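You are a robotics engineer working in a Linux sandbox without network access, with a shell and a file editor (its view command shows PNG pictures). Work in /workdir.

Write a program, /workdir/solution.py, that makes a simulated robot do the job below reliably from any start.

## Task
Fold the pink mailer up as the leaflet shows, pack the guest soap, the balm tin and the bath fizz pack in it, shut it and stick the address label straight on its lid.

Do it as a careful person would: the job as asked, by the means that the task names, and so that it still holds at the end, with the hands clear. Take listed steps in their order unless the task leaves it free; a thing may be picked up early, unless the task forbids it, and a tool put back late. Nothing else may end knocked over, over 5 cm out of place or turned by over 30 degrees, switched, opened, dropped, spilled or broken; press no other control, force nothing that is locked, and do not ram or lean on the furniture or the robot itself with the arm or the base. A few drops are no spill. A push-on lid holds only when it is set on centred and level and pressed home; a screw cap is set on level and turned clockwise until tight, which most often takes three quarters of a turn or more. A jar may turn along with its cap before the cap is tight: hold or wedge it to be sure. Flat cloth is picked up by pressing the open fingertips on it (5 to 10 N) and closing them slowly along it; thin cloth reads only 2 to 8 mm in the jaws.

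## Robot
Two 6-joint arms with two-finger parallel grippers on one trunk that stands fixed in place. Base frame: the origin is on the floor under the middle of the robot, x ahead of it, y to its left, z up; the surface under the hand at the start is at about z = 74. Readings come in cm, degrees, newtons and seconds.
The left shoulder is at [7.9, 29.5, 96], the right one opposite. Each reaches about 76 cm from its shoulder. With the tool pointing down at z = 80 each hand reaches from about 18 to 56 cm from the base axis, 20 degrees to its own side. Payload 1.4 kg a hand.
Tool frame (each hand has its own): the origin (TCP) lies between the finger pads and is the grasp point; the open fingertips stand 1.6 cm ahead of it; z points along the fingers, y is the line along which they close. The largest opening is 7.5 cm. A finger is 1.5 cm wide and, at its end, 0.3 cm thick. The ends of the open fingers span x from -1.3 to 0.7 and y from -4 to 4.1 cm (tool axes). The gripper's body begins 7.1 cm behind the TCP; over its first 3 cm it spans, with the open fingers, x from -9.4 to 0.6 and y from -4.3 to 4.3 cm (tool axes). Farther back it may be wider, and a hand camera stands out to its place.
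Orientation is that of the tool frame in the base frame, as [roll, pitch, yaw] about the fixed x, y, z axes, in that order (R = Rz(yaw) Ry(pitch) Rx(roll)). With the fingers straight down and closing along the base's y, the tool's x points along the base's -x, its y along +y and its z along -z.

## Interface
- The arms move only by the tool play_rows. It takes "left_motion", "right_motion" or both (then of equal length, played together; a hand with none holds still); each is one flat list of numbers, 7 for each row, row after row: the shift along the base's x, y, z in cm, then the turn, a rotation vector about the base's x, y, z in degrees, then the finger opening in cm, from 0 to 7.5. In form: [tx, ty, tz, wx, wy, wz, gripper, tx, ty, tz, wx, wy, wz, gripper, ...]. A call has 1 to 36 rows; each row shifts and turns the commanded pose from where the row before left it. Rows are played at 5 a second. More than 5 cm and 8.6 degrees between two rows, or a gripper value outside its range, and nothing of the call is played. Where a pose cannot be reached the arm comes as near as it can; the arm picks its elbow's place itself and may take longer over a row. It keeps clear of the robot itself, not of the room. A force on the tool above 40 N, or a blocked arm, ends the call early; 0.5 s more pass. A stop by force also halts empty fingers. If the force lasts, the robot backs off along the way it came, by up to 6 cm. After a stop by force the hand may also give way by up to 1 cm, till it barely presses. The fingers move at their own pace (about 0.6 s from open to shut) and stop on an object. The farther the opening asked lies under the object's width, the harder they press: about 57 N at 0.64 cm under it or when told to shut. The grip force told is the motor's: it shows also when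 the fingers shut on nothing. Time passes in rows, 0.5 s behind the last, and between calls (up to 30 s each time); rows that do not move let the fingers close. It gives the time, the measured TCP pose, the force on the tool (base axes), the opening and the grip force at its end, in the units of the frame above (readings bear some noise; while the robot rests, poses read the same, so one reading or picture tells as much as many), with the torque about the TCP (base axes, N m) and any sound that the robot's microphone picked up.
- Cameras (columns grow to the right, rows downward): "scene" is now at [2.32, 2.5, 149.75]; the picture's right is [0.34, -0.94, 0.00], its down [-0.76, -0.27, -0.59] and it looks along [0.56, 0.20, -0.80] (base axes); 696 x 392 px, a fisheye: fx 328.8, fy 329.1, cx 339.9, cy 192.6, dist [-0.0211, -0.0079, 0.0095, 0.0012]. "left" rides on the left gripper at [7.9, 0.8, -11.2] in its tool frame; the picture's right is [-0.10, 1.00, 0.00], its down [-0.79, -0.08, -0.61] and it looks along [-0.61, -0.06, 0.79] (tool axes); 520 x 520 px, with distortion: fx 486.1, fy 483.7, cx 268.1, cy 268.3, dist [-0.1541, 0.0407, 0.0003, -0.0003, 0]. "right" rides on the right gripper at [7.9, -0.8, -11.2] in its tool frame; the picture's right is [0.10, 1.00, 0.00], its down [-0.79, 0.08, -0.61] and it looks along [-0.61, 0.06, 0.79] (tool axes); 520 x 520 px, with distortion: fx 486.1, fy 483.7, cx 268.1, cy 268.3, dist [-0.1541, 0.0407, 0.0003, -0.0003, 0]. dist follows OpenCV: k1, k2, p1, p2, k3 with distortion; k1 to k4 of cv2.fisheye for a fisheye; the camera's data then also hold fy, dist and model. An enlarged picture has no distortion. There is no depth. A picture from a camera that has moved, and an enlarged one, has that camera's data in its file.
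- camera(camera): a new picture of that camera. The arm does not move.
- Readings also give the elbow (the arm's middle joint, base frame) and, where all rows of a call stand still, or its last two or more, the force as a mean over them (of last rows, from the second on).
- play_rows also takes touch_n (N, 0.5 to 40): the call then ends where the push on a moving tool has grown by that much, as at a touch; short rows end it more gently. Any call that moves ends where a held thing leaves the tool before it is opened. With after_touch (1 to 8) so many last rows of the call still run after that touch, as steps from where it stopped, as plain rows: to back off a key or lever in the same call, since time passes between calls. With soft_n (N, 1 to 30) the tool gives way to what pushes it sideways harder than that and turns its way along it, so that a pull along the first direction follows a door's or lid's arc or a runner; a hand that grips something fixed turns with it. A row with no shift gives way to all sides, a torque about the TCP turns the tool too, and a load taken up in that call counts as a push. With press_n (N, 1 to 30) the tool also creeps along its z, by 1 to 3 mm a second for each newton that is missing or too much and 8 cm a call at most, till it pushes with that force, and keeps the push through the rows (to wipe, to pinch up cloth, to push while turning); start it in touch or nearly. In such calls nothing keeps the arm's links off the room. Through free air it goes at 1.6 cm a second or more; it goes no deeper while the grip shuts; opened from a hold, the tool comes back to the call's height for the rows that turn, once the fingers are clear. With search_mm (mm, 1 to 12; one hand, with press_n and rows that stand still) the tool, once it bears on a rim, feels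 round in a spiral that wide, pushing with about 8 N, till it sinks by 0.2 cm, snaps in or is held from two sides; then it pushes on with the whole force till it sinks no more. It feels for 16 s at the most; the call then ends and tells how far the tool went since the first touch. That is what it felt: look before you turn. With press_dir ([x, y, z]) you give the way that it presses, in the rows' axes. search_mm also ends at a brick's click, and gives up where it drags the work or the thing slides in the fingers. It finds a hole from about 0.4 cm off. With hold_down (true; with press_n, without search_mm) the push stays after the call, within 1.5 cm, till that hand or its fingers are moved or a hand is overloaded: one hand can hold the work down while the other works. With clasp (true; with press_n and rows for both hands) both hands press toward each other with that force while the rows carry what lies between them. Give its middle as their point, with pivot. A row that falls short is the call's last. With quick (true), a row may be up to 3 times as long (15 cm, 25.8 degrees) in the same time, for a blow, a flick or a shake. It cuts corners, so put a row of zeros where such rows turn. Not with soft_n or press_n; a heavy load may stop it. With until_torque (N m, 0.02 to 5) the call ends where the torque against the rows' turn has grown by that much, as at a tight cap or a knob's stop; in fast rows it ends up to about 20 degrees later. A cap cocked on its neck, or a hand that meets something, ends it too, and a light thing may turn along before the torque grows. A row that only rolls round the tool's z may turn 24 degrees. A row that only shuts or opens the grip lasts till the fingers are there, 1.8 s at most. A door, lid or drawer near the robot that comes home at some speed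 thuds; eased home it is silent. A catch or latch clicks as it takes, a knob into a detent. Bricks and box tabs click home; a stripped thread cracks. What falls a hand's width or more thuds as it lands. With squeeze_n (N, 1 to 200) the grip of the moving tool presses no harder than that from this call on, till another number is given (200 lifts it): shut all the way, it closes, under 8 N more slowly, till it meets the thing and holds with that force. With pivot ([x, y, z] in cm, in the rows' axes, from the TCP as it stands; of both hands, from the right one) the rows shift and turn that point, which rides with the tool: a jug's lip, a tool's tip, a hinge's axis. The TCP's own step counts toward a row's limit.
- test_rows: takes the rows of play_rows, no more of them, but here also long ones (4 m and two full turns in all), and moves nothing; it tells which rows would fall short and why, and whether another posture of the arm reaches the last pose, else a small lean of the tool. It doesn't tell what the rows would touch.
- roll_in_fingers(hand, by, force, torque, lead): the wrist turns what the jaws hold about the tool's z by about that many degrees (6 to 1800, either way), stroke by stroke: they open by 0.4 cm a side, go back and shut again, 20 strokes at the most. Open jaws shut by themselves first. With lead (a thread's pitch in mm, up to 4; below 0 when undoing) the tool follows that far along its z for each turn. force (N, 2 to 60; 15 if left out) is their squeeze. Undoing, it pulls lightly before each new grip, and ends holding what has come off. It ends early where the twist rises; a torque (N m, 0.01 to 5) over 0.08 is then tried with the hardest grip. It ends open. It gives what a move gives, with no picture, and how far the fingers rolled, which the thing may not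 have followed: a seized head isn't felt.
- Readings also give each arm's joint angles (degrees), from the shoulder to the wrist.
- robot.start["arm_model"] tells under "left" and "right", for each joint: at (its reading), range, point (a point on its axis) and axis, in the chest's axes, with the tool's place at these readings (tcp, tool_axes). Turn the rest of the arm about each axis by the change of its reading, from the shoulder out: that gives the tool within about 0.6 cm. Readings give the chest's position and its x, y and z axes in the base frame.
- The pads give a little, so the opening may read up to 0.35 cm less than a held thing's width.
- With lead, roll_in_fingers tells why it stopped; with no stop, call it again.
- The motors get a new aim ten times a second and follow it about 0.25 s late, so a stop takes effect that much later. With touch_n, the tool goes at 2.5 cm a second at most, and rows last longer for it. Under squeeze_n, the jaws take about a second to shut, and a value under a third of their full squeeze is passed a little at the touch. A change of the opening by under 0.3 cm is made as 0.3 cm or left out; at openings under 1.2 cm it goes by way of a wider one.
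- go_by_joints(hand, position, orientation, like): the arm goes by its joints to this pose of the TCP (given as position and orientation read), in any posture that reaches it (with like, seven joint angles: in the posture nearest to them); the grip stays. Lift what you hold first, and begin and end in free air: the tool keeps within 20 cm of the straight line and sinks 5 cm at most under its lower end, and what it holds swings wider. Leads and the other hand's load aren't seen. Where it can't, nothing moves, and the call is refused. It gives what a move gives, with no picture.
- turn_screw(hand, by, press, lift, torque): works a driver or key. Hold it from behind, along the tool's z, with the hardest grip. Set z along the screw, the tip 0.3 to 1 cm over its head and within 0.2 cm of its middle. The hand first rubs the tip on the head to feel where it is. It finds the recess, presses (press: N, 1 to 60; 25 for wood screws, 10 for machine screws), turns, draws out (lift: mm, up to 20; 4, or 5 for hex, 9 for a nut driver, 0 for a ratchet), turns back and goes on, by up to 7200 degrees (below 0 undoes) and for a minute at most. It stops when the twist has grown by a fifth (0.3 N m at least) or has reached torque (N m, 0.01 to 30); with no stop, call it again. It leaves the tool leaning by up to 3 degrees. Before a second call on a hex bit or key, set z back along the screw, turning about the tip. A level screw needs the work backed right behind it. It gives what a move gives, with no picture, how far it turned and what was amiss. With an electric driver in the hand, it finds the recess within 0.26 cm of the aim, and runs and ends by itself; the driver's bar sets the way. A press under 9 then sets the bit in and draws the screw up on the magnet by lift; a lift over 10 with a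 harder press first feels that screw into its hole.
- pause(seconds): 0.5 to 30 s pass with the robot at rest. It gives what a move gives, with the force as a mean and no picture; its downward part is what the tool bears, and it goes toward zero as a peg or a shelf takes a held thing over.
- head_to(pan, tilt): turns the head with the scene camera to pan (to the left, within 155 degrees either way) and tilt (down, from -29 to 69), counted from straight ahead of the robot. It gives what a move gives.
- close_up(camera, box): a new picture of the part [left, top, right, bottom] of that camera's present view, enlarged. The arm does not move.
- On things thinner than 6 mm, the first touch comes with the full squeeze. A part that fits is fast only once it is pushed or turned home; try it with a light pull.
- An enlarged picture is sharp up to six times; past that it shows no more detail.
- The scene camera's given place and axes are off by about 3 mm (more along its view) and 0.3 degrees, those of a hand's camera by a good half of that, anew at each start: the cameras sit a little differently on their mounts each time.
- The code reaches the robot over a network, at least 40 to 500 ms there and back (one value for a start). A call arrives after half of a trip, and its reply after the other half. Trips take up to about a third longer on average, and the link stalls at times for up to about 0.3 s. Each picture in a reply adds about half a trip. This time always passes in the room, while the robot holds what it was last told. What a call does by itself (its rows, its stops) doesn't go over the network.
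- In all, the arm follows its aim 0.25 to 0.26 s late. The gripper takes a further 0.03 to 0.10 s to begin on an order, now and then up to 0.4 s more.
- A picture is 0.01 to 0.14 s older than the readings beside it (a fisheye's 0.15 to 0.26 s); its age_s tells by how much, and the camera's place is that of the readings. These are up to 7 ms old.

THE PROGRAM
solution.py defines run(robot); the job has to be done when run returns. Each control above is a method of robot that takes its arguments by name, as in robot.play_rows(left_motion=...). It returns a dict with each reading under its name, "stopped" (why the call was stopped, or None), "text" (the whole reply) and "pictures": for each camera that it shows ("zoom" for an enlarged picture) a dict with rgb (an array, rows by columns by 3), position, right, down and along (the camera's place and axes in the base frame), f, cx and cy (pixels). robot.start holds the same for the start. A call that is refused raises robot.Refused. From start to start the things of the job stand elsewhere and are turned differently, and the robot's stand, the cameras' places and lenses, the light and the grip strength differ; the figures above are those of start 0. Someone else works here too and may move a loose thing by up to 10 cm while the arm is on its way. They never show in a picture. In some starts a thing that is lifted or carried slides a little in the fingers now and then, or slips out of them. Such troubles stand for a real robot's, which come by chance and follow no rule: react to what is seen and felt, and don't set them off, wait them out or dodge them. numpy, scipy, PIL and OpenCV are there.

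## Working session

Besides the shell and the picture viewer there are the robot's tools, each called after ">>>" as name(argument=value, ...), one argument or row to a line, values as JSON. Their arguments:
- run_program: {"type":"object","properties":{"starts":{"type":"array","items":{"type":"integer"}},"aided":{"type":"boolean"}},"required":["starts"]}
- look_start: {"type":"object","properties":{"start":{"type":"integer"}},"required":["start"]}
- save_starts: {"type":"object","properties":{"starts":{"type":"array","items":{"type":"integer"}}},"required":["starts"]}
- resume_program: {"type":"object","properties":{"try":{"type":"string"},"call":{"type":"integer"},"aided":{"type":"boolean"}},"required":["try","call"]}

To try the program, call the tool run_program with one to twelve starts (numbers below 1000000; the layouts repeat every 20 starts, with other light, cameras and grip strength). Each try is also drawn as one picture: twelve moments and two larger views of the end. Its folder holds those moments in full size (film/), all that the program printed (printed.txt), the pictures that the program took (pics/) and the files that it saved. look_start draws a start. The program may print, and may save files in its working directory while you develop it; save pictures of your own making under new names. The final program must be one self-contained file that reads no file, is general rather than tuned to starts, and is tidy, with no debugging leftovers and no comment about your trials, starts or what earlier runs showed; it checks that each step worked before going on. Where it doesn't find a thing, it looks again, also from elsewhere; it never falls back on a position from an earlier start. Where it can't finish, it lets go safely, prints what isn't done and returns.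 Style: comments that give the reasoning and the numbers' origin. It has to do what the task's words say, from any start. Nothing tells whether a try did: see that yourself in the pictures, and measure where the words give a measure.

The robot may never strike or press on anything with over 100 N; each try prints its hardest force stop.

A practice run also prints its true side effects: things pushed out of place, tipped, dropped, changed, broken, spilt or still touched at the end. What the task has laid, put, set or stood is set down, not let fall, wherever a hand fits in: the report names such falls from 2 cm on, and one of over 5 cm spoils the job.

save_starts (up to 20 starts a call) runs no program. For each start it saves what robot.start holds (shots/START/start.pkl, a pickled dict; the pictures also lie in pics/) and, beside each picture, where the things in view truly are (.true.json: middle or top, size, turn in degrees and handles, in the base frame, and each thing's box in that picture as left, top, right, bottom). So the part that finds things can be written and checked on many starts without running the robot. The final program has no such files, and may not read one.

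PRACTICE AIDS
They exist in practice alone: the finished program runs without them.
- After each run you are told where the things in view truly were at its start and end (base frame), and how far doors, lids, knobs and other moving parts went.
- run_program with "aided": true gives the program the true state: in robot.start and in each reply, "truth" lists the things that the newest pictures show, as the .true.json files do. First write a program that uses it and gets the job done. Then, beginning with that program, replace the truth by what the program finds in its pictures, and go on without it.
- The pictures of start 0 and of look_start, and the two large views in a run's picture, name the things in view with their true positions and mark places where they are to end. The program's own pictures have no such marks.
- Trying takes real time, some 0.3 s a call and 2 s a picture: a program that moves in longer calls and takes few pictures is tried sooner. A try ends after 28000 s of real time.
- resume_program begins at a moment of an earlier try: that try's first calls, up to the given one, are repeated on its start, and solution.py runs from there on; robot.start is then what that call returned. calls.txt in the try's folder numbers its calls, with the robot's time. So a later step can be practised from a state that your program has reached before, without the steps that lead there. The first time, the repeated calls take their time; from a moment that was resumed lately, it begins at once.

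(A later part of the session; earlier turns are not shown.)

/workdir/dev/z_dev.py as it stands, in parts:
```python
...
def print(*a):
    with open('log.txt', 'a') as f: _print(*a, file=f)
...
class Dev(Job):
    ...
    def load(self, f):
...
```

```bash
cd /workdir && cat dev/d_move.py
```

```text
# ---- Moving ----------------------------------------------------------------------------------------------------------------------------------------

TIP = np.array([0, 0, 1.6])
OPEN = 7.5
# N m for each degree that a joint lags behind its aim, from the force readings against that lag.
STIFFNESS = np.radians([80, 80, 80, 10, 10, 10])


class Push:
    """An item of a path: the force (base axes) that a point of the tool is to exert from there on."""

    def __init__(self, force=(0, 0, 0), point=TIP):
        self.force, self.point = np.r_[force, np.subtract(point, TIP)], point


class Pace:
    """An item of a path: the fingertips' speed (cm/s) from there on. With swing the arm finds its own way round obstacles."""

    def __init__(self, speed, swing=False):
        self.speed, self.swing = speed, swing


TRAVEL, CARRY, BRISK, STEADY, SLOW = Pace(22, swing=True), Pace(15, swing=True), Pace(12), Pace(6), Pace(3)


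class Failed(Exception):
    """A step did not work."""

    pass


def tool(p, R, point=TIP):
    """The TCP pose that puts a point of the tool at p."""
    return pose(R, np.asarray(p, float) - R @ point)


def rows_needed(hand, a, b, speed):
    """At 5 rows a second, for fingertips that go at that speed (cm/s); no joint turns by more than 7 degrees a row."""
    way = np.linalg.norm(apply(fk(hand, b), TIP) - apply(fk(hand, a), TIP))
    return int(np.ceil(max(way / speed * 5, abs(b - a).max() / min(7, speed * 1.2)) - 1e-6))


def straight(hand, start, end, count):
    """Joint angles that take the fingertips along a straight line."""
    a, b = (fk(hand, q) @ pose(p=TIP) for q in (start, end))
    line = np.linspace(start, end, count + 1)[1:]
    for k in range(count - 1):
        q, margin = ik(hand, blend(a, b, (k + 1) / count) @ pose(p=-TIP))
        if margin > 0 and abs(q - line[k]).max() < 45:
            line[k] = q
    return line


def slack(q, way):
    """How far the joints stand off their readings: shoulder and wrist sag with their level reach, and the unloaded joints have play."""
    upper, fore, hand = np.cos(np.radians([90 - q[1], q[1] + q[2] - 90 - FORE_BEND, q[1] + q[2] + q[3] - 90]))
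    return np.array([0, 0.33 * upper + 0.2 * fore, 0, 1.4 * hand, 0, 0]) - way * (0.13, 0.1, 0, 0, 0.15, 0.13)


class Arm:
    """One arm: q, grip and push are what is wanted, sent is the commanded pose, way is the side (-1 to 1) toward which each joint last moved. The
    errors of joints (offset), shoulder (stand) and camera (mount) and the joints' lags (bias, friction) are found by calibrating."""

    spring, carried = np.zeros(6), ()

    def __init__(self, hand, reply):
        self.hand = hand
        self.sent = read_pose(hand, reply)
        self.q = ik(hand, self.sent)[0]
        self.grip = OPEN
        self.offset, self.stand, self.mount = np.zeros(6), np.eye(4), np.eye(4)
        self.way = np.zeros(6)
        self.friction = np.array([0.35, 1.5, 1.0, 1.0, 0.9, 0.65])
        self.bias = np.array([0, -0.3, 0.1, -0.2, 0, 0])
        self.push = Push().force
        self.note(reply)

    def note(self, reply):
        self.read = read_pose(self.hand, reply)
        self.q_read = ik(self.hand, self.read)[0]
        self.width, self.joints = reply[self.hand + "_width"], list(reply[self.hand + "_joint angles"])

    def motors(self, q):
        """The readings at which the real arm puts its tool where the ideal one does at q."""
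        q = ik(self.hand, inv(self.stand) @ fk(self.hand, q))[0]
        return q - self.offset - slack(q, self.way)

    @property
    def goal(self):
        return fk(self.hand, self.q)

    @property
    def now(self):
        """Where the tool really is."""
        return self.stand @ fk(self.hand, self.q_read + self.offset + slack(self.q_read, self.way))

    @property
    def parts(self):
        return arm_parts(self.hand, ik(self.hand, self.now)[0], self.width)

    @property
    def aimed_parts(self):
        """The arm as it is commanded: the robot checks that against itself, though a push keeps the real arm short of it."""
        return arm_parts(self.hand, self.motors(self.q) + self.yielding(self.q, self.push), self.grip)

    def yielding(self, q, push):
        """By how many degrees the joints give way under a push."""
        return jacobian(self.hand, q, TIP + push[3:])[:3].T @ push[:3] / STIFFNESS

    def command(self, q, push):
        """The pose to command: each joint is aimed past q by its friction and by what the push makes it yield. A lasting hard push eases the
        friction."""
        spring = self.yielding(q, push)
        turn = spring - self.spring if np.allclose(q, self.q) else q - self.q
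        self.way = 0.5 * self.way if push[2] < -6 and np.allclose(turn, 0) else np.clip(self.way + turn / 0.15, -1, 1)
        self.q, self.push, self.spring = q, push, spring
        aimed = np.clip(self.motors(q) + self.bias + self.friction * self.way + spring, LOW + 0.3, HIGH - 0.3)
        return fk(self.hand, aimed)


class Rig:
    """The robot: its moves, pictures and calibration."""

    def __init__(self, robot):
        self.robot = robot
        self.arm = {hand: Arm(hand, robot.start) for hand in HANDS}
        self.table = 74.0
        self.scene_mount = np.eye(4)
        self.clicks, self.rolled = 0, ()
        self.box = self.board = self.head = self.holder = self.label_held = None
        self.angles, self.things, self.places, self.wood = dict.fromkeys(PANELS, 0.0), {}, {}, {}

    def call(self, name, **arguments):
        try:
            reply = getattr(self.robot, name)(**arguments)
        except self.robot.Refused as why:
            raise Failed(f"{name} was refused: {why}") from why
        self.clicks += sum(line.count("click") for line in reply["text"].splitlines() if line.startswith("heard"))
        if "left_position" in reply:
            for arm in self.arm.values():
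                arm.note(reply)
        return reply

    def sampled(self, hand, path, speed, swing):
        """Joint angles, opening and push, one for each row, along a path. Its items are poses, openings, pushes
        and paces; those in one tuple are reached together."""
        arm = self.arm[hand]
        q, grip, push, out = arm.q, arm.grip, arm.push, []
        for item in path:
            end, width, force, n = q, grip, push, 0
            for goal in item if isinstance(item, tuple) else [item]:
                if isinstance(goal, Pace):
                    speed, swing = goal.speed, goal.swing
                elif isinstance(goal, Push):
                    force = goal.force
                    n = max(n, 1, np.linalg.norm((force - push)[:3]) / 6)
                elif np.isscalar(goal):
                    width, n = goal, max(n, 1)
                else:
                    end, margin = ik(hand, goal)
                    if margin < -2.5:
                        raise Failed(f"the {hand} hand cannot reach {goal[:3, 3].round(1)}")
            if swing and end is not q:
                corners = self.route(hand, q, end, max(grip, width))
                line = np.concatenate([np.linspace(a, b, rows_needed(hand, a, b, speed) + 1)[1:] for a, b in zip(corners, corners[1:])])
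            else:
                line = straight(hand, q, end, max(int(np.ceil(n)), rows_needed(hand, q, end, speed)))
            for k, step in enumerate(line):
                t = (k + 1) / len(line)
                out.append((step, grip + t * (width - grip), push + t * (force - push)))
            q, grip, push = end, width, force
        return out

    def obstacles(self, hand):
        other = self.arm[OTHER[hand]]
        card = list(panel_bodies(self.box, self.angles).values()) if self.box is not None else []
        return [*TRUNK, block((0, 99), (-99, 99), (60, self.table)), *card, *self.things.values(), *arm_parts(other.hand, other.q, other.grip)]

    def route(self, hand, start, end, width):
        """Corners of a way through free air, in joint angles: the direct one, or ever wider detours till one is clear."""
        fences, rng = Fences(self.obstacles(hand)), np.random.default_rng(0)

        def room(q):
            return fences.gaps(arm_parts(hand, q, width) + [apply(fk(hand, q), body) for body in self.arm[hand].carried])

        # Each part keeps 2 cm from each obstacle, or the gap that it has at the way's ends.
        needed, best = np.minimum(2, np.minimum(room(start), room(end))) - 0.3, (-np.inf, None)
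        for spread in np.r_[0, np.linspace(2, 14, 150)]:
            corners = [start, end]
            for t in sorted(rng.random(2)) if spread else ():
                via, margin = ik(hand, pose(p=spread * (rng.normal(size=3) * 0.6 + 0.5 * Z)) @ fk(hand, start + t * (end - start)))
                corners[-1:] = [via, end] if margin > 2 else [end]
            worst = np.inf
            for q in rng.permutation(np.concatenate([np.linspace(a, b, rows_needed(hand, a, b, 9) + 2) for a, b in zip(corners, corners[1:])])):
                worst = min(worst, (room(q) - needed).min())
                if worst < best[0]:
                    break
            else:
                best = worst, corners
                if worst >= 0:
                    break
        if best[0] < 0: print('   route', hand, round(spread, 1), round(best[0], 1))  #dev
        return best[1]

    def move(self, paths, speed=6.0, swing=False, rest=1, **options):
        """Play paths ({hand: items}) together, then rest for some rows. Openings under 1.2 cm would go by way of a wider one, so they mean shut."""
        steps = {hand: self.sampled(hand, path, speed, swing) for hand, path in paths.items()}
        rows = []
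        for k in range(max(map(len, steps.values())) + rest):
            rows.append({})
            for hand, step in steps.items():
                arm = self.arm[hand]
                q, arm.grip, push = step[min(k, len(step) - 1)]
                rows[-1][hand] = arm.command(q, push), arm.grip * (arm.grip >= 1.2)
            self.dev_check({hand: (0, T) for hand, (T, _) in rows[-1].items()})  #dev
        self.play(rows, **options)

    def short_steps(self, rows):
        """The rows, with others put between them where a step is over the limit of 5 cm or 8.6 degrees."""
        before, out = {hand: arm.sent for hand, arm in self.arm.items()}, []
        for row in rows:
            parts = 1 + int(max((np.linalg.norm(between(before[hand], T).reshape(2, 3), axis=1) / (4.9, 8.5)).max() for hand, (T, _) in row.items()))
            out += [{hand: (blend(before[hand], T, (n + 1) / parts), width) for hand, (T, width) in row.items()} for n in range(parts)]
            before = {hand: T for hand, (T, _) in row.items()}
        return out

    def play(self, rows, **options):
        """Send rows ({hand: (commanded pose, opening)}). A call that ends early leaves the commanded poses unknown, so they are set anew."""
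        while rows:
            rows = self.short_steps(rows)
            count = -(-len(rows) // -(-len(rows) // 36))
            motions = {hand + "_motion": [] for hand in rows[0]}
            for row in rows[:count]:
                for hand, (T, width) in row.items():
                    motions[hand + "_motion"] += [*between(self.arm[hand].sent, T).tolist(), float(width)]
                    self.arm[hand].sent = T
            reply = self.call("play_rows", **motions, **options)
            short = re.search(r"\(row (\d+): ([^;]*); short by ([\d.]+) cm", reply["text"])
            gave = re.search(r"stopped in row (\d+).*the held thing left", reply["text"])
            # A joint has just grazed its stop: carry on from that row.
            if short and not reply["stopped"] and "meet" not in short[2] and float(short[3]) < 0.3:
                count = int(short[1])
                for hand, (T, _) in rows[count - 1].items():
                    self.command_anew(hand, T)
            elif reply["stopped"] or "out of reach" in reply["text"]:
                wanted = {hand: (arm.sent, arm.grip) for hand, arm in self.arm.items()}
                for hand, arm in self.arm.items():
                    self.command_anew(hand, arm.read)
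                if not gave or any(len(arm.carried) for arm in self.arm.values()):
                    for arm in self.arm.values():
                        arm.q, arm.way, arm.push = ik(arm.hand, arm.now)[0], np.zeros(6), Push().force
                    raise Failed("a move ended early: " + str(reply["stopped"] or short and short[2]))
                # A flap that gives way between the jaws is taken for a dropped thing: carry on from that row.
                count = min(count, int(gave[1]))
                self.play([wanted | rows[count - 1]])
            rows = rows[count:]

    def command_anew(self, hand, T):
        """Rows are relative, so an absolute move to about the present pose ties the commanded pose down."""
        arm = self.arm[hand]
        arm.sent = T
        try:
            self.call("go_by_joints", hand=hand, position=T[:3, 3].tolist(), like=arm.joints,
                      orientation=Rot.from_matrix(T[:3, :3]).as_euler("xyz", degrees=True).tolist())
        except Failed:
            arm.sent = arm.read

    def go(self, hand, *path, **how):
        self.move({hand: path}, **how)

    def zoom(self, middle, radius):
        """An enlarged scene picture of a ball of that radius."""
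        spokes = np.array([self.scene.T[:3, k] * s for k in (0, 1) for s in (1, -1)])
        px = self.scene.project(np.asarray(middle) + radius * spokes)
        size = np.array(self.scene.rgb.shape[1::-1])
        box = np.r_[np.clip(px.min(0), 0, size - 20), np.clip(px.max(0), 20, size)]
        view = View(self.call("close_up", camera="scene", box=[int(b) for b in box])["pictures"]["zoom"])
        view.T = view.T @ self.scene_mount
        return view

    def overview(self, pan=0, tilt=58):
        if self.head != (pan, tilt):
            self.head = pan, tilt
            self.call("head_to", pan=pan, tilt=tilt)
            self.call("pause", seconds=0.5)
        self.scene = View(self.call("camera", camera="scene")["pictures"]["scene"])
        self.scene.T = self.scene.T @ self.scene_mount
        return self.scene

    def hand_view(self, hand):
        arm = self.arm[hand]
        view = View(self.call("camera", camera=hand)["pictures"][hand])
        view.on_tool = inv(arm.read) @ view.T
        view.T = arm.now @ view.on_tool @ arm.mount
        return view

    def park(self, *hands):
        """Beside the shoulders the hands hide nothing and leave each other room."""
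        places = {hand: pose(aim(SIDE[hand] * 40, 0), (25, SIDE[hand] * 46, 98)) for hand in hands}
        paths = {hand: [T] for hand, T in places.items() if not np.allclose(T, self.arm[hand].goal)}
        if paths:
            self.move(paths, speed=20, swing=True)

    def calibrate(self):
        """Find the flat blank, and view it with each hand's camera in six attitudes that spread over the wrist's range. Each view refines the errors
        of arms and cameras; the joints' lags in these moves give their friction."""
        self.park(*HANDS)
        self.scene_mount = np.eye(4)
        for pan, tilt in ((0, 58), (15, 50), (-15, 50), (0, 66)):
            blank = search_blank(self.overview(pan, tilt), self.table)
            if blank is not None:
                break
        else:
            raise Failed("the mailer was not found")
        view = self.zoom(apply(blank, (6, 0, 0)), 24)
        above = Sighting(view, inv(view.T) @ blank, (25, 12, 6, 4, 3))
        self.wood, sights = {"scene": above.wood}, []
        for hand, arm in self.arm.items():
            s, lags = SIDE[hand], []
            middle = apply(blank, (3, 0, 0))
            bearing = np.degrees(np.arctan2(middle[1] - 30 * s, middle[0] - 6))
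            for turn, tilt, roll, distance in ((0, 20, 85, 32), (-50, 35, 100, 26), (-30, 12, 20, 31), (0, 5, -10, 26), (40, 30, -110, 31), (-40, 30, -50, 27)):
                R = aim(bearing + s * turn, tilt, s * roll)
                # The camera's place and line of sight in tool axes are those of the robot's description.
                T = tool(middle, R, np.array([7.9, 0, -11.2]) + distance * np.array([-0.61, 0, 0.79]))
                T[2, 3] = max(T[2, 3], self.table + 11)
                T[0, 3] = max(T[0, 3], 33)
                while ik(hand, T)[1] < 6 and ik(hand, T)[0][2] < 70:
                    T[:3, 3] -= rot(Z, bearing) @ X
                if ik(hand, T)[1] < 3:
                    continue
                self.go(hand, T, speed=20, swing=True, rest=3)
                view = self.hand_view(hand)
                sight = Sighting(view, inv(view.T) @ blank, (60, 40, 25, 15, 8, 5, 4))
                lags.append((arm.way, ik(hand, arm.sent)[0] - arm.q_read))
                print(hand, sight.good, len(sight.points), arm.q.round())  #dev
                if sight.good:
                    sights.append((arm, arm.q_read, arm.way, view.on_tool, sight))
                    blank = self.adjust(blank, above, sights)
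                    self.wood[hand] = sight.wood
            way, lag = np.array(lags).transpose(1, 2, 0)
            for j in range(6):
                A = np.r_[np.c_[np.ones(way.shape[1]), way[j]], np.eye(2)]
                arm.bias[j], arm.friction[j] = np.linalg.lstsq(A, np.r_[lag[j], arm.bias[j], arm.friction[j]], rcond=None)[0]
            self.park(hand)
        self.box = blank
        self.overview()
        return self.look() < 1.5 and all(sum(sight[0] is arm for sight in sights) >= 3 for arm in self.arm.values())

    def adjust(self, blank, above, sights):
        """Fit the blank's place, the table's height and the errors of arms and cameras so that all sightings agree. Gives the blank's place."""
        def weights(sight):
            return np.linalg.cholesky(np.linalg.inv(np.linalg.inv(sight.information) + np.diag(np.repeat((0.04, 0.08), 3) ** 2))).T

        def offset(A, B):
            D = inv(A) @ B
            return np.r_[D[:3, 3], rotvec(D[:3, :3])]

        def adopt(x):
            for arm, y in zip(self.arm.values(), x[10:].reshape(2, -1)):
                shoulder = pose(p=(6, 30 * SIDE[arm.hand], 96))
                arm.offset, arm.mount, arm.stand = y[:6], nudge(y[6:12]), shoulder @ nudge(np.r_[y[12:], 0]) @ inv(shoulder)
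            self.table, self.scene_mount = 74 + x[2], nudge(x[4:10])
            return level(blank[0, 3] + x[0], blank[1, 3] + x[1], self.table, yaw_of(blank) + x[3])

        def misfit(x):
            place = adopt(x)
            cameras = [above.view.T @ self.scene_mount]
            cameras += [arm.stand @ fk(arm.hand, q + arm.offset + slack(q, way)) @ on_tool @ arm.mount for arm, q, way, on_tool, _ in sights]
            errors = np.concatenate([W @ offset(sight.blank, inv(camera) @ place) for camera, (sight, W) in zip(cameras, weighted)])
            return np.r_[x / spread, errors / (1 + (errors / 3) ** 2) ** 0.25]

        # Likely sizes of the errors, after the robot's description: joints, camera mount, shoulder; then blank, scene camera, both arms.
        per_arm = [0.6, 0.35, 0.2, 1.7, 1.6, 2.2] + [0.17, 0.17, 0.25] + [0.13] * 3 + [0.43] * 3 + [0.7] * 2
        spread = np.array([3, 3, 0.1, 5] + [0.25, 0.25, 0.4] + [0.25] * 3 + 2 * per_arm)
        weighted = [(sight, weights(sight)) for sight in [above] + [sight[-1] for sight in sights]]
        fit = least_squares(misfit, 0 * spread, x_scale=spread, ftol=1e-4)
        self.dev_fit = fit.x, fit.fun[44:].std()  #dev
        return adopt(fit.x)
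```

```bash
cd /workdir && cat dev/d_watch.py dev/g_run.py; sed -n 1,128p dev/z_dev.py | grep -n "SEE" 
```

```text
# ---- Keeping track ---------------------------------------------------------------------------------------------------------------------------------

# After a try at shutting: untouched, with the tuck creased, sprung half open, shut.
LID_STATES = [{"lid": lid, "tuck": tuck} for lid, tuck in ((0, 0), (0, 68), (50, 75), (90, 89))]


class Watch(Rig):
    """Keeps track of the mailer (box, angles), of the things to handle (places) and of all that is in the way (things)."""

    def hiding(self):
        """The robot's bodies that may hide things from the head."""
        return [part for arm in self.arm.values() for part in arm.parts] + TRUNK[:1]

    def look(self, *loose, behind=()):
        """Find the mailer anew, with the angles of the loose panels, also where it is partly behind some bodies. Gives how far it is from where it
        was expected. A far jump has to be confirmed by a second picture; the third is a wide one."""
        expected, guesses = self.box, LID_STATES if "tuck" in loose else [{}]
        if len(self.rolled) == 2 and self.angles["lid"] < 45 and "lid" not in loose:
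            loose = "lid", *loose
        for radius in (21, 21, 40, 21):
            likeness = Likeness(self.zoom(apply(self.box, (4, 0, 3)), radius), self.wood["scene"], [*self.hiding(), *behind])
            fits = [likeness.fit(self.box, self.angles | guess, loose) for guess in guesses]
            before, (self.box, angles) = self.box, max(fits, key=lambda fit: likeness.score(*fit))
            if radius < 30 and apart(before, self.box) < 6 and likeness.share(self.box, angles) > 0.6:
                self.angles = angles
                return apart(expected, self.box)
        raise Failed("the mailer is not to be seen")

    def approach(self, hand, *path):
        """Bring a hand near the mailer. Unless the other one holds it, someone may have moved it meanwhile."""
        self.go(hand, TRAVEL, *path, rest=0)
        if self.arm[OTHER[hand]].goal[2, 3] > self.table + 20 and self.look() > 1.5:
            raise Failed("the mailer has been moved")

    def support(self, name, place):
        """The height of what a thing lies on at that place: feeder, board, table or the mailer's base."""
        if name == LABEL:
            return self.table + 7.5
        if self.board is None or within(self.board, place, 11.5, 6):
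            return self.table + 0.8
        return self.table + CARD * within(self.box, place, 5.6, 8.8)

    def note(self, name, place):
        self.places[name] = place
        self.things["feeder" if name == LABEL else name] = apply(place, FEEDER if name == LABEL else BODIES[name])
        return place

    def find(self, name):
        """Look for a thing where it was last, then all over the table, then with the head turned."""
        def guesses():
            if name in self.places:
                yield self.places[name]
            high = 0.7 * BODIES[name][:, 2].max()
            for pan, tilt in ((0, 58), (25, 52), (-25, 52), (0, 67), (0, 58)):
                for guess in candidates(self.overview(pan, tilt), self.wood["scene"], name, self.table + (7.5 if name == LABEL else 0.8) + high):
                    yield guess

        for guess in guesses():
            view = self.zoom(guess[:3, 3], 9)
            guess = level(*guess[:2, 3], self.support(name, guess), yaw_of(guess))
            place, share = match_thing(view, self.wood["scene"], name, guess, (0, 60, 120), hiding=self.hiding())
            if share > (0.65 if name == LABEL else 0.35):
                return self.note(name, place)
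        raise Failed(f"the {name} is not to be seen")

    def seen_at(self, camera, name, expected):
        """Where a camera sees a thing near its expected place, if it does. What the hand's own camera sees is free of the arm's errors."""
        if camera == "scene":
            place, share = match_thing(self.zoom(expected[:3, 3], 9), self.wood[camera], name, expected, hiding=self.hiding())
        else:
            view = self.hand_view(camera)
            nearer = [apply(self.places[gift], BODIES[gift]) for gift in GIFTS
                      if gift != name and 3 < (inv(view.T) @ self.places[gift])[2, 3] < (inv(view.T) @ expected)[2, 3] - 1]
            place, share = match_thing(view, self.wood[camera], name, expected, near=True, hiding=self.arm[camera].parts[:4] + nearer)
        if share > 0.35 and np.linalg.norm((place - expected)[:3, 3] / (3, 3, 1.2)) < 1:
            return pose(expected[:3, :3], place[:3, 3]) if name == TIN else place

    def confirm(self, camera, name, expected):
        place = self.seen_at(camera, name, expected)
        if place is None:
            raise Failed(f"the {name} is not where it should be")
        return place

    def survey(self):
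        """Find the gifts, their board, the label and the clutter."""
        soap, fizz, tin, _ = (self.find(name)[:3, 3] for name in BODIES)
        # The gifts lie in a row along the board's middle.
        self.board = level(*np.median([soap, fizz, tin], axis=0)[:2], self.table, np.degrees(np.arctan2(*(soap - fizz)[1::-1])))
        self.things["board"] = apply(self.board, BOARD)
        self.find_clutter()

    def find_clutter(self):
        """Find, in strips of 4 cm, the near edge of whatever stands at the back of the table. Behind it a slope is fenced off that covers both a heap
        of cloth and the leaning leaflet."""
        x, y = np.meshgrid(np.arange(40, 85, 0.5), np.arange(-42, 58, 0.5), indexing="ij")
        self.things = {name: body for name, body in self.things.items() if not name.startswith("clutter")}
        view = self.zoom((55, 0, self.table), 58)
        known = cv2.dilate(shadow(view, self.things.values()), np.ones((17, 17)))
        clutter = (colours(view.rgb, self.wood["scene"])["clutter"] > known).astype(np.uint8)
        clutter = cv2.morphologyEx(view.from_above(x, y, self.table, clutter), cv2.MORPH_OPEN, np.ones((3, 3)))
        for k in range(0, x.shape[1], 8):
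            if (rows := np.flatnonzero(clutter[:, k:k + 8].any(1))).size:
                self.things[f"clutter {k}"] = np.array([(x[rows[0], 0] + back, y[0, k] + left, self.table + up)
                                                        for back, up in ((0, 0), (0, 2), (3, 7), (16, 27), (20, 0)) for left in (0, 4)])


def run(robot):
    job = Job(robot)
    stages = [("folding the mailer up", [job.prepare, job.back_ears, job.front, job.walls]), ("packing the gifts", [job.pack_all]),
              ("shutting the mailer", [job.wings, job.lid]), ("sticking the label on straight", [job.label])]
    try:
        while stages:
            for step in stages[0][1]:
                step()
            del stages[0]
        print("The mailer is folded, packed, shut and labelled.")
    except Failed as why:
        print(f"Stopped: {why}. Not done: {', '.join(what for what, _ in stages)}.")
        try:
            job.give_up()
        except Failed as trouble:
            print(f"The hands could not be cleared: {trouble}.")
82:            if bad or np.linalg.norm((e - self.e0) / (1, 1, 4)) > .55: print('   SEE', self.ncall, (e - self.e0).round(1), *bad)
```

```bash
cd /workdir && ./P 119_start36 184 200 | cut -c1-200; ./P 119_start38 178 232 | sed -E 's/ f\[[^]]*\]//g' | cut -c1-170
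```

```text
184 l[-1.9 10.3 9.1] e[ 0.4 -0.1 0.3] f[-0.2 -0.2 -0.6] w0.0/36 box[-0.3 -0. 0.1] 0/0 LFe=85
185 r[-3.5 -3.8 9.3] e[0.1 0. 0.1] f[-0.5 -0.7 1.6] w0.0/38 box[-0.3 -0. 0.1] 0/0
186 l[-11.1 47.9 22.6] e[ 0.1 -0. 0.1] f[-0.2 0.1 -0.5] w0.0/36 r[-15.7 -43.9 22.3] e[-0. 0.1 -0.1] f[-0.2 -0.2 0.8] w0.0/38 box[-0.3 -0. 0.1] 0/0
187 @ 223 box[-0.3 -0. 0.1] 0/0
188 r[-1.1 -3.1 7.2] e[-0.1 -0.1 -0.3] f[ 0.2 -0.1 1. ] w0.0/38 box[-0.3 -0. 0.1] 0/0
189 @ 225 box[-0.3 -0. 0.1] 0/0
190 r[-1.5 -3.7 -0.1] e[-0.5 -0.2 -0.4] f[ -0. -0.8 -19.7] w0.0/38
   !! 191 ['stopped in row 31 (right hand): the force on the tool passed its limit at 40 N (the readings are from after the stop); the commanded pose is now the measured one']
191 l[-6. 4. 4.2] e[ 0. -0. 0.2] f[4.6 1. 1.8] w0.0/35 box[-0.2 -0. 0.1] 0/0 F=92
194 l[-5.6 3.8 10.7] e[ 0.3 -0.2 0.5] f[ 0.3 -1.2 -2.6] w0.0/36
195 l[-11.2 47.8 22.6] e[ 0. -0.2 0.2] f[-0.2 0.3 -0.1] w0.0/36
196 r[-0.6 -2.7 6.7] e[ 0.2 0.1 -0. ] f[-0.5 -0.4 0.3] w0.0/0 box[-0.2 -0. 0.2] 0/0
197 r[-15.5 -43.9 22.4] e[ 0.1 0. -0. ] f[-0.3 -0.1 0. ] w0.0/0 box[-0.2 -0. 0.2] 0/0
198 @ 235 box[-0.4 -0. 0.2] 1/0
199 l[5.6 8.4 8.4] e[-0.1 -0.1 0.1] f[0.2 0.2 1.4] w3.5/0 box[-0.4 -0. 0.2] 1/0
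200 @ 238 box[-0.4 -0. 0.2] 1/0
178 @ 214 box[-0.3 -0.1 0.1] 1/0
179 r[ 5.3 -8.4 8.5] e[-0.2 0.1 0.2] w3.5/0 box[-0.3 -0.1 0.1] 1/0
180 @ 216 box[-0.3 -0.1 0.1] 1/0
181 r[ 5.2 -8.5 4.2] e[0. 0. 0.3] w3.5/0 box[-0.3 -0.1 0.1] 1/0
182 r[ 5.2 -8.4 4.3] e[-0.1 0.1 0.3] w0.2/55 box[-0.3 0.1 0.2] 1/0 RBe=90
183 r[ 4.4 -7.1 3.1] e[-0.5 -0.2 -0.2] w0.2/55 box[1.5 0.5 0.5] 6/4 B=86 RBe=102
184 r[ 1.3 -8.8 3.6] e[-0.3 -0.1 0.1] w0.2/55 box[-2.1 -1.3 0.1] 13/0 B=89 RBe=98
185 @ 222 box[-0.2 -0. 0.1] 1/0
186 r[ 1.8 -7.7 3.6] e[-0.3 -0.1 0. ] w0.2/55 box[ 0.3 -0.2 0.3] -1/1 RBe=108
   SEE 187 [ 0.1 -0.1 -1.1] right back ear:108>85
187 @ 224 box[-0.4 0. 0.3] 1/1
   SEE 188 [ 0.1 -0.1 -1.3] right back ear:108>85
188 @ 225 box[-0.4 0. 0.3] 1/1
189 l[-0.7 21.9 1.9] e[-0.6 -0.1 -0.6] w0.0/38 box[-0.4 0. 0.2] -0/1
190 r[ 1.4 -8. 3.7] e[-0.2 -0.2 -0.1] w0.2/55 box[-0.4 -0.1 1.3] -0/7 Ro=7
191 l[-0.7 19.7 0.6] e[-0.6 1.4 -1.1] w0.0/38 box[-0.2 -0.2 1.3] -0/7
192 l[-0.6 18.8 0.8] e[-0.5 0.8 -0.9] w0.0/38 r[ 1.6 -7.9 3.5] e[-0.1 -0.6 -0. ] w0.2/55 box[-0.1 -0.6 0.1] -0/0 Li=8 Lo=11 Lt=8
193 l[-0.5 18.6 1.6] e[-0.4 1.2 -0.6] w0.0/37 box[-0.2 -0.2 0.1] -1/0 Li=14 Lo=9 Lt=15
194 l[ 1. 14.5 5.7] e[ 1.1 -1. 1.5] w0.0/37 box[-0.2 -0.2 0.1] -1/0 Lo=28 Lt=33
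195 l[ 0.8 12. 7.5] e[ 0.9 -0.1 0.6] w2.2/0 box[-0.3 -0.2 0.1] -1/0 Li=11 Lo=56 Lt=26
196 l[0.3 8.7 8.3] e[ 0.4 -0.6 0.4] w4.1/0 box[-0.3 -0.2 0.1] -0/0 LFe=88 Lo=80 Lt=24
197 l[0.2 6.2 7.4] e[ 0.3 0.1 -0.1] w5.1/0 box[-0.3 -0.2 0.1] -0/0 LFe=90 Li=16 Lo=90 Lt=43
198 l[0.1 4.6 5.5] e[ 0.2 -0.1 0. ] w5.1/0 box[-0.3 -0.2 0.1] -0/0 Li=14 Lt=80
199 l[0.3 4.9 3.6] e[ 0.4 -0.3 0.6] w3.9/1 box[-0.3 -0.2 0.1] -0/0 Li=27 Lt=96
   !! 200 ['left hand out of reach, approached as far as the arm can: row 1 (row 1: the arm would meet the other arm; short by 0.9 cm and 6.0 degrees)']
200 l[0.3 5.9 3.1] e[ 0.4 -0.3 1.3] w2.9/2 box[-0.3 -0.2 0.1] -0/0 Li=42 Lt=98
203 l[1. 7.3 9.4] e[ 0.2 -0. 0.2] w4.9/0 box[-0.3 -0.2 0.1] -0/0 LFe=86 Li=20 Lt=55
204 l[-17. 53.6 22.5] e[-0.1 0.1 0.1] w4.9/0 box[-0.3 -0.2 0.1] -0/0
   SEE 205 [ 0.  -0.  -1.3] right back ear:108>85
205 @ 243 box[-0.3 -0. 0.1] 1/0
206 l[-0.5 12.3 5.1] e[-0.4 0.3 -0.7] w4.9/0 box[-0.3 -0. 0.2] 1/0 Lo=52
207 l[-0.1 10.1 6.2] e[-0. -0.5 0.3] w4.9/0 box[-0.2 -0. 0.2] -0/0 Lo=67 Lt=59
208 l[-0. 6.8 6.9] e[ 0.1 -0.5 0.5] w5.2/0 box[-0.2 -0. 0.2] -0/0 LFe=88 Lo=78 Lt=62
209 l[-0.1 4.8 5.4] e[-0. -0. -0.2] w5.2/0 box[-0.2 -0. 0.2] -0/0 Li=26 Lo=81 Lt=78
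210 l[0. 5.4 2.9] e[ 0.1 0.1 -0.1] w4.0/1 box[-0.2 -0. 0.2] 1/0 LFe=90 Li=37 Lo=90 Lt=97
   !! 211 ['the left forearm leant on something, up to 6 N']
211 l[0.2 6.1 2.2] e[ 0.3 -0.1 0.4] w2.9/1 box[-0.2 -0.1 0.1] -0/0 Li=51
   !! 212 ['left hand out of reach, approached as far as the arm can: row 1 (row 1: the arm would meet the other arm; short by 1.9 cm and 3.0 degrees)', 'the left forearm
212 l[0. 7.8 1.9] e[ 0.1 -0.7 -0. ] w2.1/12 box[-0.2 -0.1 0.1] -0/0 Li=63
   !! 214 ['left hand out of reach, approached as far as the arm can: row 4 (row 4: the arm would meet the other arm; short by 2.7 cm and 0.0 degrees)']
214 l[0.5 8. 2.2] e[-0.1 0.1 -6.1] w4.1/1 box[-0.2 -0.1 0.1] -0/0 Li=56 Lt=94
   !! 217 ['left hand out of reach, approached as far as the arm can: row 1 (row 1: the arm would meet the other arm; short by 0.4 cm and 1.0 degrees)']
217 l[0.6 8. 2.3] e[-0. 0. -6.] w4.1/1
   SEE 220 [-0.1 -0.1 -0.3] right back ear:108>85 left outer:88>76 left top:94>51
220 @ 260 box[-0.2 0. 0.1] -0/0
   !! 221 ['left hand out of reach, approached as far as the arm can: row 10 (row 10: the arm would meet the other arm; short by 1.0 cm and 0.0 degrees)']
221 l[-0.1 6.8 6. ] e[-0. 0.3 4.2] w4.0/0 box[-0.1 0.1 0.2] -0/0 LFe=86 Li=33 Lo=51 Lt=64
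224 l[ 0.5 8.7 12.4] e[ 0.2 -0. 0. ] w6.0/0 box[-0.1 0.1 0.2] -0/0 Lt=56
225 l[-17.4 53.9 23.4] e[0.4 0.4 1. ] w6.0/0 box[-0.1 0.1 0.2] -0/0
   SEE 226 [-0.2 -0.1 -0.3] right back ear:107>85
226 @ 266 box[-0.1 -0. 0.2] -0/0
227 r[ 2.3 -7.5 4.4] e[0.3 0.2 0.3] w0.2/55 box[-2.5 0.3 0.3] -2/1 B=45 RBe=105
228 r[ 5.3 -7.4 10. ] e[-0. 0.1 -0.3] w2.2/0 box[0.4 0.3 0.1] -2/0 RBe=87
229 r[-13.2 -38.8 22.7] e[ 0.1 -0.2 0.3] w2.2/0 box[0.4 0.3 0.1] -2/0
   SEE 230 [-0.1 -0.1  0.2] right top:-0>6
230 @ 271 box[-0.1 0.1 0.1] -1/0
231 r[ 5.2 -8.2 8.6] e[0.2 0.3 0.4] w3.5/0 box[-0.1 0.1 0.1] -1/0
232 @ 273 box[-0.2 0.1 0.1] -1/0
```

```bash
cd /workdir && ls runs | sed 's/_start.*//' | sort | uniq -c | tail -9; python3 - <<'E'
import glob,re
for d in sorted(glob.glob('runs/11[3-9]_*')):
    L=[l.rstrip() for l in open(d+'/log.txt')]
    on=False
    for i,l in enumerate(L):
        if l.startswith('== front'): on=True
        if l.startswith('== walls'): on=False
        m=re.match(r'(\d+) ([lr])\[.* w0.2/5\d box(\[.*?\]) (-?\d+)/(\d+).* B=(\d+)',l)
        if on and m and int(m[6])>=80 and '@' in L[i+1]+L[i+2]*('SEE' in L[i+1]):
            print(d[5:],m[1],m[2],m[3],m[4],'B',m[6],re.findall(r'[LR]Be=\d+',l))
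E
```

```text
      1 111
      6 112
      8 113
      8 114
      1 115
      1 116
      1 117
      1 118
     10 119
113_start1 201 l [-0.2 0. 0.1] 3 B 88 ['LBe=82', 'RBe=90']
113_start13 210 l [-0.9 0.1 0.1] -3 B 86 ['LBe=87', 'RBe=89']
113_start19 183 l [-0.7 -0.1 0.1] -2 B 85 ['LBe=87', 'RBe=89']
113_start3 203 l [0.2 0.1 0.1] -2 B 86 ['LBe=87', 'RBe=92']
113_start5 184 r [-1.1 -0.2 0.1] 6 B 87 ['LBe=90', 'RBe=91']
113_start8 183 l [ 0.3 -0.5 0.1] 3 B 87 ['LBe=83', 'RBe=86']
114_start26 248 l [-2.2 0.1 0.4] -8 B 90 ['LBe=93', 'RBe=89']
114_start26 250 l [-1.4 -0.2 0.4] 1 B 89 ['LBe=98', 'RBe=89']
114_start27 173 r [-2.2 -1.3 0.1] 10 B 89 ['LBe=88', 'RBe=96']
114_start27 175 r [-0.3 0.9 0.2] 0 B 89 ['LBe=88', 'RBe=104']
114_start28 183 l [-0.6 0.1 0.1] -2 B 86 ['LBe=87', 'RBe=89']
114_start29 185 r [-1.1 -0.4 0.1] 3 B 89 ['LBe=89', 'RBe=89']
114_start30 186 l [-0.6 0.2 0.1] -2 B 85 ['LBe=87', 'RBe=90']
114_start32 167 l [-0.2 0.1 0.1] 0 B 87 ['LBe=86', 'RBe=89']
119_start20 185 r [-1. -0.5 0.1] 4 B 89 ['LBe=88', 'RBe=89']
119_start22 230 l [-0.2 0. 0.1] -2 B 89 ['LBe=87', 'RBe=91']
119_start24 185 l [ 0.1 -0.1 0.1] 0 B 89 ['LBe=86', 'RBe=90']
119_start26 194 l [-2.4 0.6 0.3] -9 B 89 ['LBe=94', 'RBe=90']
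119_start26 196 l [-1.3 -0.1 0.3] 3 B 88 ['LBe=100', 'RBe=90']
119_start30 184 l [-0.4 0. 0.1] 0 B 86 ['LBe=86', 'RBe=87']
119_start32 182 l [-0.5 -0.6 0.3] -4 B 88 ['LBe=89', 'RBe=89']
119_start34 185 r [0.4 0. 0.1] 2 B 88 ['LBe=90', 'RBe=87']
119_start35 198 l [-1.2 -0.3 0.1] -1 B 88 ['LBe=86', 'RBe=89']
119_start36 204 l [-0.5 -0.3 0.1] 0 B 87 ['LBe=85', 'RBe=87']
119_start38 184 r [-2.1 -1.3 0.1] 13 B 89 ['LBe=88', 'RBe=98']
119_start38 186 r [ 0.3 -0.2 0.3] -1 B 89 ['LBe=88', 'RBe=108']
119_start38 236 r [-2. -1.2 0.2] 10 B 88 ['LBe=88', 'RBe=96']
119_start38 238 r [1.4 0.6 0.3] -1 B 89 ['LBe=88', 'RBe=103']
```

```bash
cd /workdir && grep -n "best label" runs/119_start26/log.txt; ./P 119_start26 385 430 | sed -E 's/ box\[[^]]*\] -?[0-9]+\/-?0//' | cut -c1-170; tail -5 runs/119_start26/log.txt | cut -c1-300
```

```text
396:   best label 4.2 [(-4.1, 1.1, -135), 72, 33, 20] {'feeder': 0.4, 'clutter': 0.7, 'reach': 0.1}
385 @ 434 tuck
   confirm 386 label None
388 l[7.6 7.1 9. ] e[ 0.1 0.1 -0. ] f[-0.1 -0. 0.4] w0.0/43 tuck
389 @ 439 tuck
390 l[3.1 8.6 2.8] e[ 0.7 0.4 -0.2] f[-1. -1.1 -0.9] w0.0/43 tuck
391 l[8.3 6.9 9. ] e[ 0.8 -0.1 -0. ] f[-1.2 -0.1 -0.5] w0.0/44 tuck
392 l[-5. 47.3 22.3] e[ 0.3 -0.1 -0.1] f[-0.4 0.5 0.4] w0.0/43 tuck
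393 @ 443 tuck
394 r[-28.5 -22.9 7. ] e[ 0. 0.1 -0.3] f[-1.8 -2.9 -1.9] w7.4/0 tuck
395 r[-29. -22.9 8.3] e[-0.1 -0.3 -0.1] f[-0.9 -0.2 -0.4] w0.0/57 tuck label[24.5, -27.8, 83.0] -25.0/0 [81.5, 84.4]
396 r[-29.6 -22.7 17.4] e[-0. 0.1 -0.1] f[-0.6 -1. -0.3] w0.0/56 tuck label[21.8, -26.8, 89.1] -26.0/74 [84.7, 93.5]
397 @ 447 tuck label[21.8, -26.8, 89.2] -26.0/74 [84.8, 93.5]
398 r[-2.8 -1.6 16.9] e[ 0.2 0.3 -0.5] f[-1.8 -0.9 1. ] w0.0/56 tuck label[44.4, 1.2, 89.7] 15.0/21 [88.1, 91.3]
399 @ 449 tuck label[44.4, 1.2, 89.7] 15.0/21 [88.1, 91.3]
   confirm 400 label [-0.8 -0.4  0.3  0.5]
401 r[-2.3 -1. 22. ] e[-0.1 -0.1 -0.3] f[0.1 0.1 0.3] w0.0/56 tuck label[44.8, 2.0, 94.9] 15.0/19 [93.3, 96.4]
402 r[-32.3 -42.5 22.5] e[-0.3 -0.1 0. ] f[0.6 0.5 2.1] w0.0/57 tuck label[25.2, -47.2, 94.4] 230.0/91 [89.1, 99.7]
403 @ 453 tuck label[25.2, -47.2, 94.4] 230.0/90 [89.1, 99.7]
404 @ 454 tuck label[25.2, -47.2, 94.4] 230.0/90 [89.1, 99.7]
   confirm 405 label None
406 @ 457 tuck label[25.2, -47.2, 94.4] 230.0/90 [89.1, 99.7]
407 r[-3.3 -1.8 17.6] e[-0.3 0.1 0.2] f[ 2.2 0.1 -0.4] w0.0/56 tuck label[43.9, 0.8, 90.3] 15.0/23 [88.7, 91.9]
   SEE 408 [ 0.  -0.2 -3.3]
408 @ 459 tuck label[43.9, 0.8, 90.3] 15.0/23 [88.7, 91.9]
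409 r[-29.8 -44.3 22.7] e[-0.1 -0.5 0.2] f[ 0.4 1.2 -1.7] w0.0/56 tuck label[25.5, -47.5, 94.5] 230.0/91 [89.2, 99.8]
410 @ 461 tuck label[25.5, -47.5, 94.5] 230.0/90 [89.2, 99.8]
411 r[-3.2 -1.7 17.5] e[-0.2 0.2 0.1] f[ 3.4 0.5 -0.9] w0.0/55 tuck label[44.1, 0.9, 90.2] 16.0/23 [88.5, 91.8]
   confirm 412 label [-0.6 -0.3  0.2  0.5]
413 r[-1.7 -1.8 8.5] e[ 0.4 -0. 1.2] f[-1.6 -0.2 -1.3] w0.0/56 tuck label[45.7, 1.2, 81.4] 15.0/24 [79.6, 83.3]
414 l[ 2.6 -2.1 12.9] e[0.3 0.2 0.1] f[-0.5 -0.6 -0.6] w1.9/0 tuck label[45.7, 1.3, 81.4] 15.0/23 [79.6, 83.2]
415 l[ 3. -1.9 5.6] e[ 0.5 -0. 0.2] f[-1.2 -0.1 -8.1] w1.9/0 tuck label[45.4, 1.2, 81.3] 15.0/45 [79.5, 83.2]
416 r[-4.8 -1.5 8.5] e[1. 0.2 0.9] f[-4.3 -0.2 0.5] w1.4/0 tuck label[44.8, 1.1, 79.6] 15.0/2 [79.4, 79.7]
   !! 417 ['right hand out of reach, approached as far as the arm can: row 2 (row 2: the arm would meet the other arm; short by 0.5 cm and 0.0 degrees)']
417 r[-6.1 -2.3 9.3] e[-0.3 -0.5 -1.2] f[-0.7 0.3 0.8] w1.4/0
   !! 420 ['right hand out of reach, approached as far as the arm can: row 4 (row 4: the arm would meet the other arm; short by 0.4 cm and 0.0 degrees)']
420 r[-6.3 -2.4 10.5] e[-0. -0.1 -4.9] f[-4.7 -1.9 4. ] w7.5/0 tuck label[44.8, 1.1, 79.4] 15.0/2 [79.2, 79.7]
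423 l[ 2.8 -2.4 11.9] e[-0. -0. -0.3] f[0.1 0.3 0.8] w3.9/0 tuck label[44.8, 1.1, 79.4] 15.0/2 [79.2, 79.7]
424 l[-8.2 46.8 22.4] e[ 0.3 0. -0. ] f[-0.4 0.1 0.1] w3.9/0 tuck label[44.8, 1.1, 79.4] 15.0/2 [79.2, 79.7]
425 r[-6.1 -2.1 16.3] e[ 0. 0. -0.1] f[0.4 0.3 0.1] w7.5/0
426 r[-32.4 -42.2 22.7] e[-0.1 -0.1 0.3] f[ 0.1 0.4 -0.4] w7.5/0 tuck label[44.8, 1.1, 79.4] 15.0/2 [79.2, 79.7]
427 @ 479 tuck label[44.8, 1.1, 79.4] 15.0/2 [79.2, 79.7]
428 @ 480 tuck label[44.8, 1.1, 79.4] 15.0/2 [79.2, 79.7]
   confirm 429 label [0.1 0.  0.  0. ]
   confirm 430 label [0.1 0.  0.  0. ]
427 @ 479 box[-1.2 0.3 0.1] 0/0 B~91 F~89 LBe~90 LFe=90 Li=97 Lw=89 Lo=90 Lt=82 Lid~91 RBe~90 RFe~90 Ri~96 Rw~89 Ro~90 Rt~83 tuck flap~88 label[44.8, 1.1, 79.4] 15.0/2 [79.2, 79.7]
428 @ 480 box[-1.2 0.2 0.1] 0/0 B~91 F~89 LBe~90 LFe=90 Li=97 Lw=89 Lo=90 Lt=82 Lid~91 RBe~90 RFe~90 Ri~96 Rw~89 Ro~90 Rt~83 tuck flap~88 label[44.8, 1.1, 79.4] 15.0/2 [79.2, 79.7]
   confirm 429 label [0.1 0.  0.  0. ]
   confirm 430 label [0.1 0.  0.  0. ]
== label done: call 430 t 1039.5
```

```bash
cd /workdir && cat /tmp/tee2.py; python3 /tmp/tee2.py 119_start22; python3 -c "
import json
for t in json.load(open('shots/22/pics/000_scene.true.json')) if True else []:
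    if 'tee' in str(t) or 'leaf' in str(t): print(t)
" 2>&1 | cut -c1-500; ./P 119_start22 43 85 | cut -c1-170
```

```text
exec(open('/workdir/data.py').read())
r=sys.argv[1]
x,y=np.meshgrid(np.arange(95,45,-.15),np.arange(17,-33,-.15),indexing='ij'); ims=[]
for f in sorted(glob.glob(f'/workdir/runs/{r}/pics/*zoom.png')):
    v=load_view(f)
    if v.f[0]<900: ims.append(v.from_above(x,y,74.))
D=[d for d in seen(r,'look')]
ims=[D[0].view.from_above(x,y,74.)]+ims+[D[k].view.from_above(x,y,74.) for k in (-1,)]
for im in ims:
    for k in range(0,333,33): im[k,::4]=0; im[::4,k]=0
sheet(ims,4,380)
43 l[ 1.3 14.2 7.1] e[-0.7 0.2 -0.5] f[0.5 0.2 0.8] w2.0/0
44 @ 054 box[ 0.3 -0.1 0.2] -0/0
45 l[ 1.8 14.4 0.2] e[-0.1 -0.1 -0.1] f[-0.1 0.3 -5.6] w2.0/0
46 r[ 1.8 -14.2 7.5] e[-0.2 -0.1 -0.1] f[ 0.5 0.2 -0.1] w2.0/0
47 r[ 1.8 -15.2 0.4] e[-0. -0.7 0.1] f[-1.2 -1.6 3. ] w2.0/0
48 l[-8.8 15. 0. ] e[-1.4 0.5 -0.2] f[ -1.2 -2.4 -12.4] w2.0/0 r[ -7.8 -14.8 0.2] e[-0.4 -0.3 -0.2] f[-3.1 0.4 -5.9] w2.0/0 box[-3.4 -0.3 0.2] -7/0
49 l[-2.3 14.1 8. ] e[ 0.7 -0.4 0.7] f[-0. -0.9 -3.6] w2.0/0 r[ -1.3 -14.3 7.9] e[0.8 0. 0.3] f[-0.9 0.1 -0.8] w2.0/0 box[ 2.2 -0.3 0.2] -7/0
50 l[-11.6 52.5 22.8] e[0.1 0. 0.4] f[-0.2 -0.2 -2.4] w2.0/0 r[-17.1 -39.2 22.4] e[0. 0.1 0. ] f[-0.6 -0.8 1. ] w2.0/0
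51 @ 064 box[ 0.3 -0.2 0.2] -0/0
52 l[ 1.4 14.2 7.3] e[-0.4 0. -0.2] f[ 0.6 -0.1 -0.2] w2.0/0
53 @ 067 box[ 0.3 -0.2 0.2] -0/0
54 l[ 1.4 14.5 0.2] e[-0.1 -0.1 -0.1] f[-0.3 0.3 -5.5] w2.0/0
55 r[ 0.7 -14.1 7.4] e[-0.3 -0.2 -0.1] f[ 0.7 0.7 -1.5] w2.0/0
56 r[ 1.1 -14.3 0.2] e[ 0.2 0.1 -0. ] f[-0.1 0.2 -7.6] w2.0/0
57 l[-6.6 14.1 0.2] e[-0.4 0.2 -0.1] f[-2.6 -1.3 -8.3] w2.0/0 r[ -4.7 -15. 0.2] e[-0.9 -0. -0. ] f[ -2. 0.4 -10.5] w2.0/0 box[-4.5 -0.7 0.2] 5/0
58 l[-1. 13.9 8.1] e[ 0.7 -0.3 0.7] f[-0.1 -0.8 -3.4] w2.0/0 r[ -0.9 -13.8 7.8] e[0.7 0.2 0.2] f[-0.7 -0.2 -1.1] w2.0/0 box[-0.6 -0.3 0.2] 0/0
59 l[-13.2 51.8 22.9] e[0.1 0. 0.5] f[-0.3 -0.2 -3. ] w2.0/0 r[-12.8 -40.2 22.5] e[0.1 0. 0.1] f[-0.3 -0.2 0.1] w2.0/0
60 @ 077 box[ 0.3 -0.1 0.2] -0/0
61 l[ 1. 14.1 7.1] e[-0.4 0. -0.4] f[ 0.5 -0. 0.2] w2.0/0
62 @ 079 box[ 0.3 -0.2 0.2] -0/0
63 l[ 1.2 14.3 0.2] e[ 0.1 -0.2 -0.1] f[-0.4 0.5 -5.3] w2.0/0
64 r[ 0.5 -14.3 7.3] e[-0.4 -0.3 -0.2] f[ 1.2 1.6 -4.5] w2.0/0
65 r[ 0.8 -14.6 0.3] e[ 0.1 -0.1 0. ] f[ 0.2 0.9 -9.6] w2.0/0
66 l[-5. 14.5 0.2] e[-0.3 0.1 -0.1] f[-3. -0.4 -7.2] w2.0/0 r[ -3. -14.6 0.3] e[-0.4 -0. -0. ] f[ -2.4 1. -10.9] w2.0/1 box[-2.9 -0. 0.2] 1/0
67 l[-0.6 13.5 8.2] e[ 0.7 -0.6 0.7] f[-0.2 -0.3 -3. ] w2.0/0 r[ 0. -13.9 7.8] e[0.8 0.1 0.3] f[-1. -0.1 -0.2] w2.0/0 box[0.1 0. 0.2] -2/0
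68 l[-6.2 52.5 22.8] e[-0. 0. 0.4] f[-0.2 -0.2 -2. ] w2.0/0 r[-11.6 -39.3 22.4] e[0.1 0. 0. ] f[-0.3 -0.3 0.6] w2.0/0
69 @ 088 box[ 0.4 -0.1 0.2] 0/0
71 l[-0.3 4.7 7.3] e[-0.4 0.2 -0.3] f[ 0.5 -0.3 -0.1] w0.0/44
72 @ 092 box[ 0.4 -0.1 0.2] 0/0
73 l[-0.7 5.3 -0.2] e[-0.7 0.3 -0.5] f[ -0.5 1.4 -16. ] w0.0/44 box[ 0.4 -0.1 0.1] 0/0
74 r[26.7 -2.9 2.9] e[-11.5 0.1 0.2] f[ 1.4 0.2 -1. ] w5.0/0
75 r[37.4 -1.9 2.4] e[-0.8 1. -0.2] f[ 3.3 -0.7 -1.3] w5.0/1
76 r[26. -3.2 4. ] e[-0.1 -0.3 -0.7] f[-3.9 -0.8 4.2] w5.0/0
77 l[-0.3 4.5 7.5] e[ 0.2 -0.3 0.4] f[ 0.2 -0.7 -2. ] w0.0/44
78 l[-8.3 52.1 22.8] e[0.2 0.1 0.4] f[-0.3 -0.3 -3. ] w0.0/45 r[ -9.3 -40. 22.5] e[ 0.2 -0. 0.2] f[-0.5 -0.2 -0.3] w5.0/0
79 @ 102 box[ 0.3 -0.1 0.1] 0/0
81 l[ 0.5 12.2 7.2] e[-0.3 0.2 -0.3] f[ 0.4 -0.6 -0.7] w1.9/0
82 @ 105 box[ 0.3 -0.1 0.1] 0/0
83 l[ 0.6 12.4 0.2] e[ 0. -0. -0.1] f[-0.3 -0.3 -6.6] w1.9/0
84 r[ 0.5 -16.3 7.2] e[-0.5 -0.3 -0.3] f[ 1. 2.1 -5.7] w2.0/0
85 r[ 1.1 -16.5 0.3] e[0.4 0. 0. ] f[ -0.2 0.9 -10. ] w2.0/0 box[ 0.3 -0.1 0.2] 0/0
```

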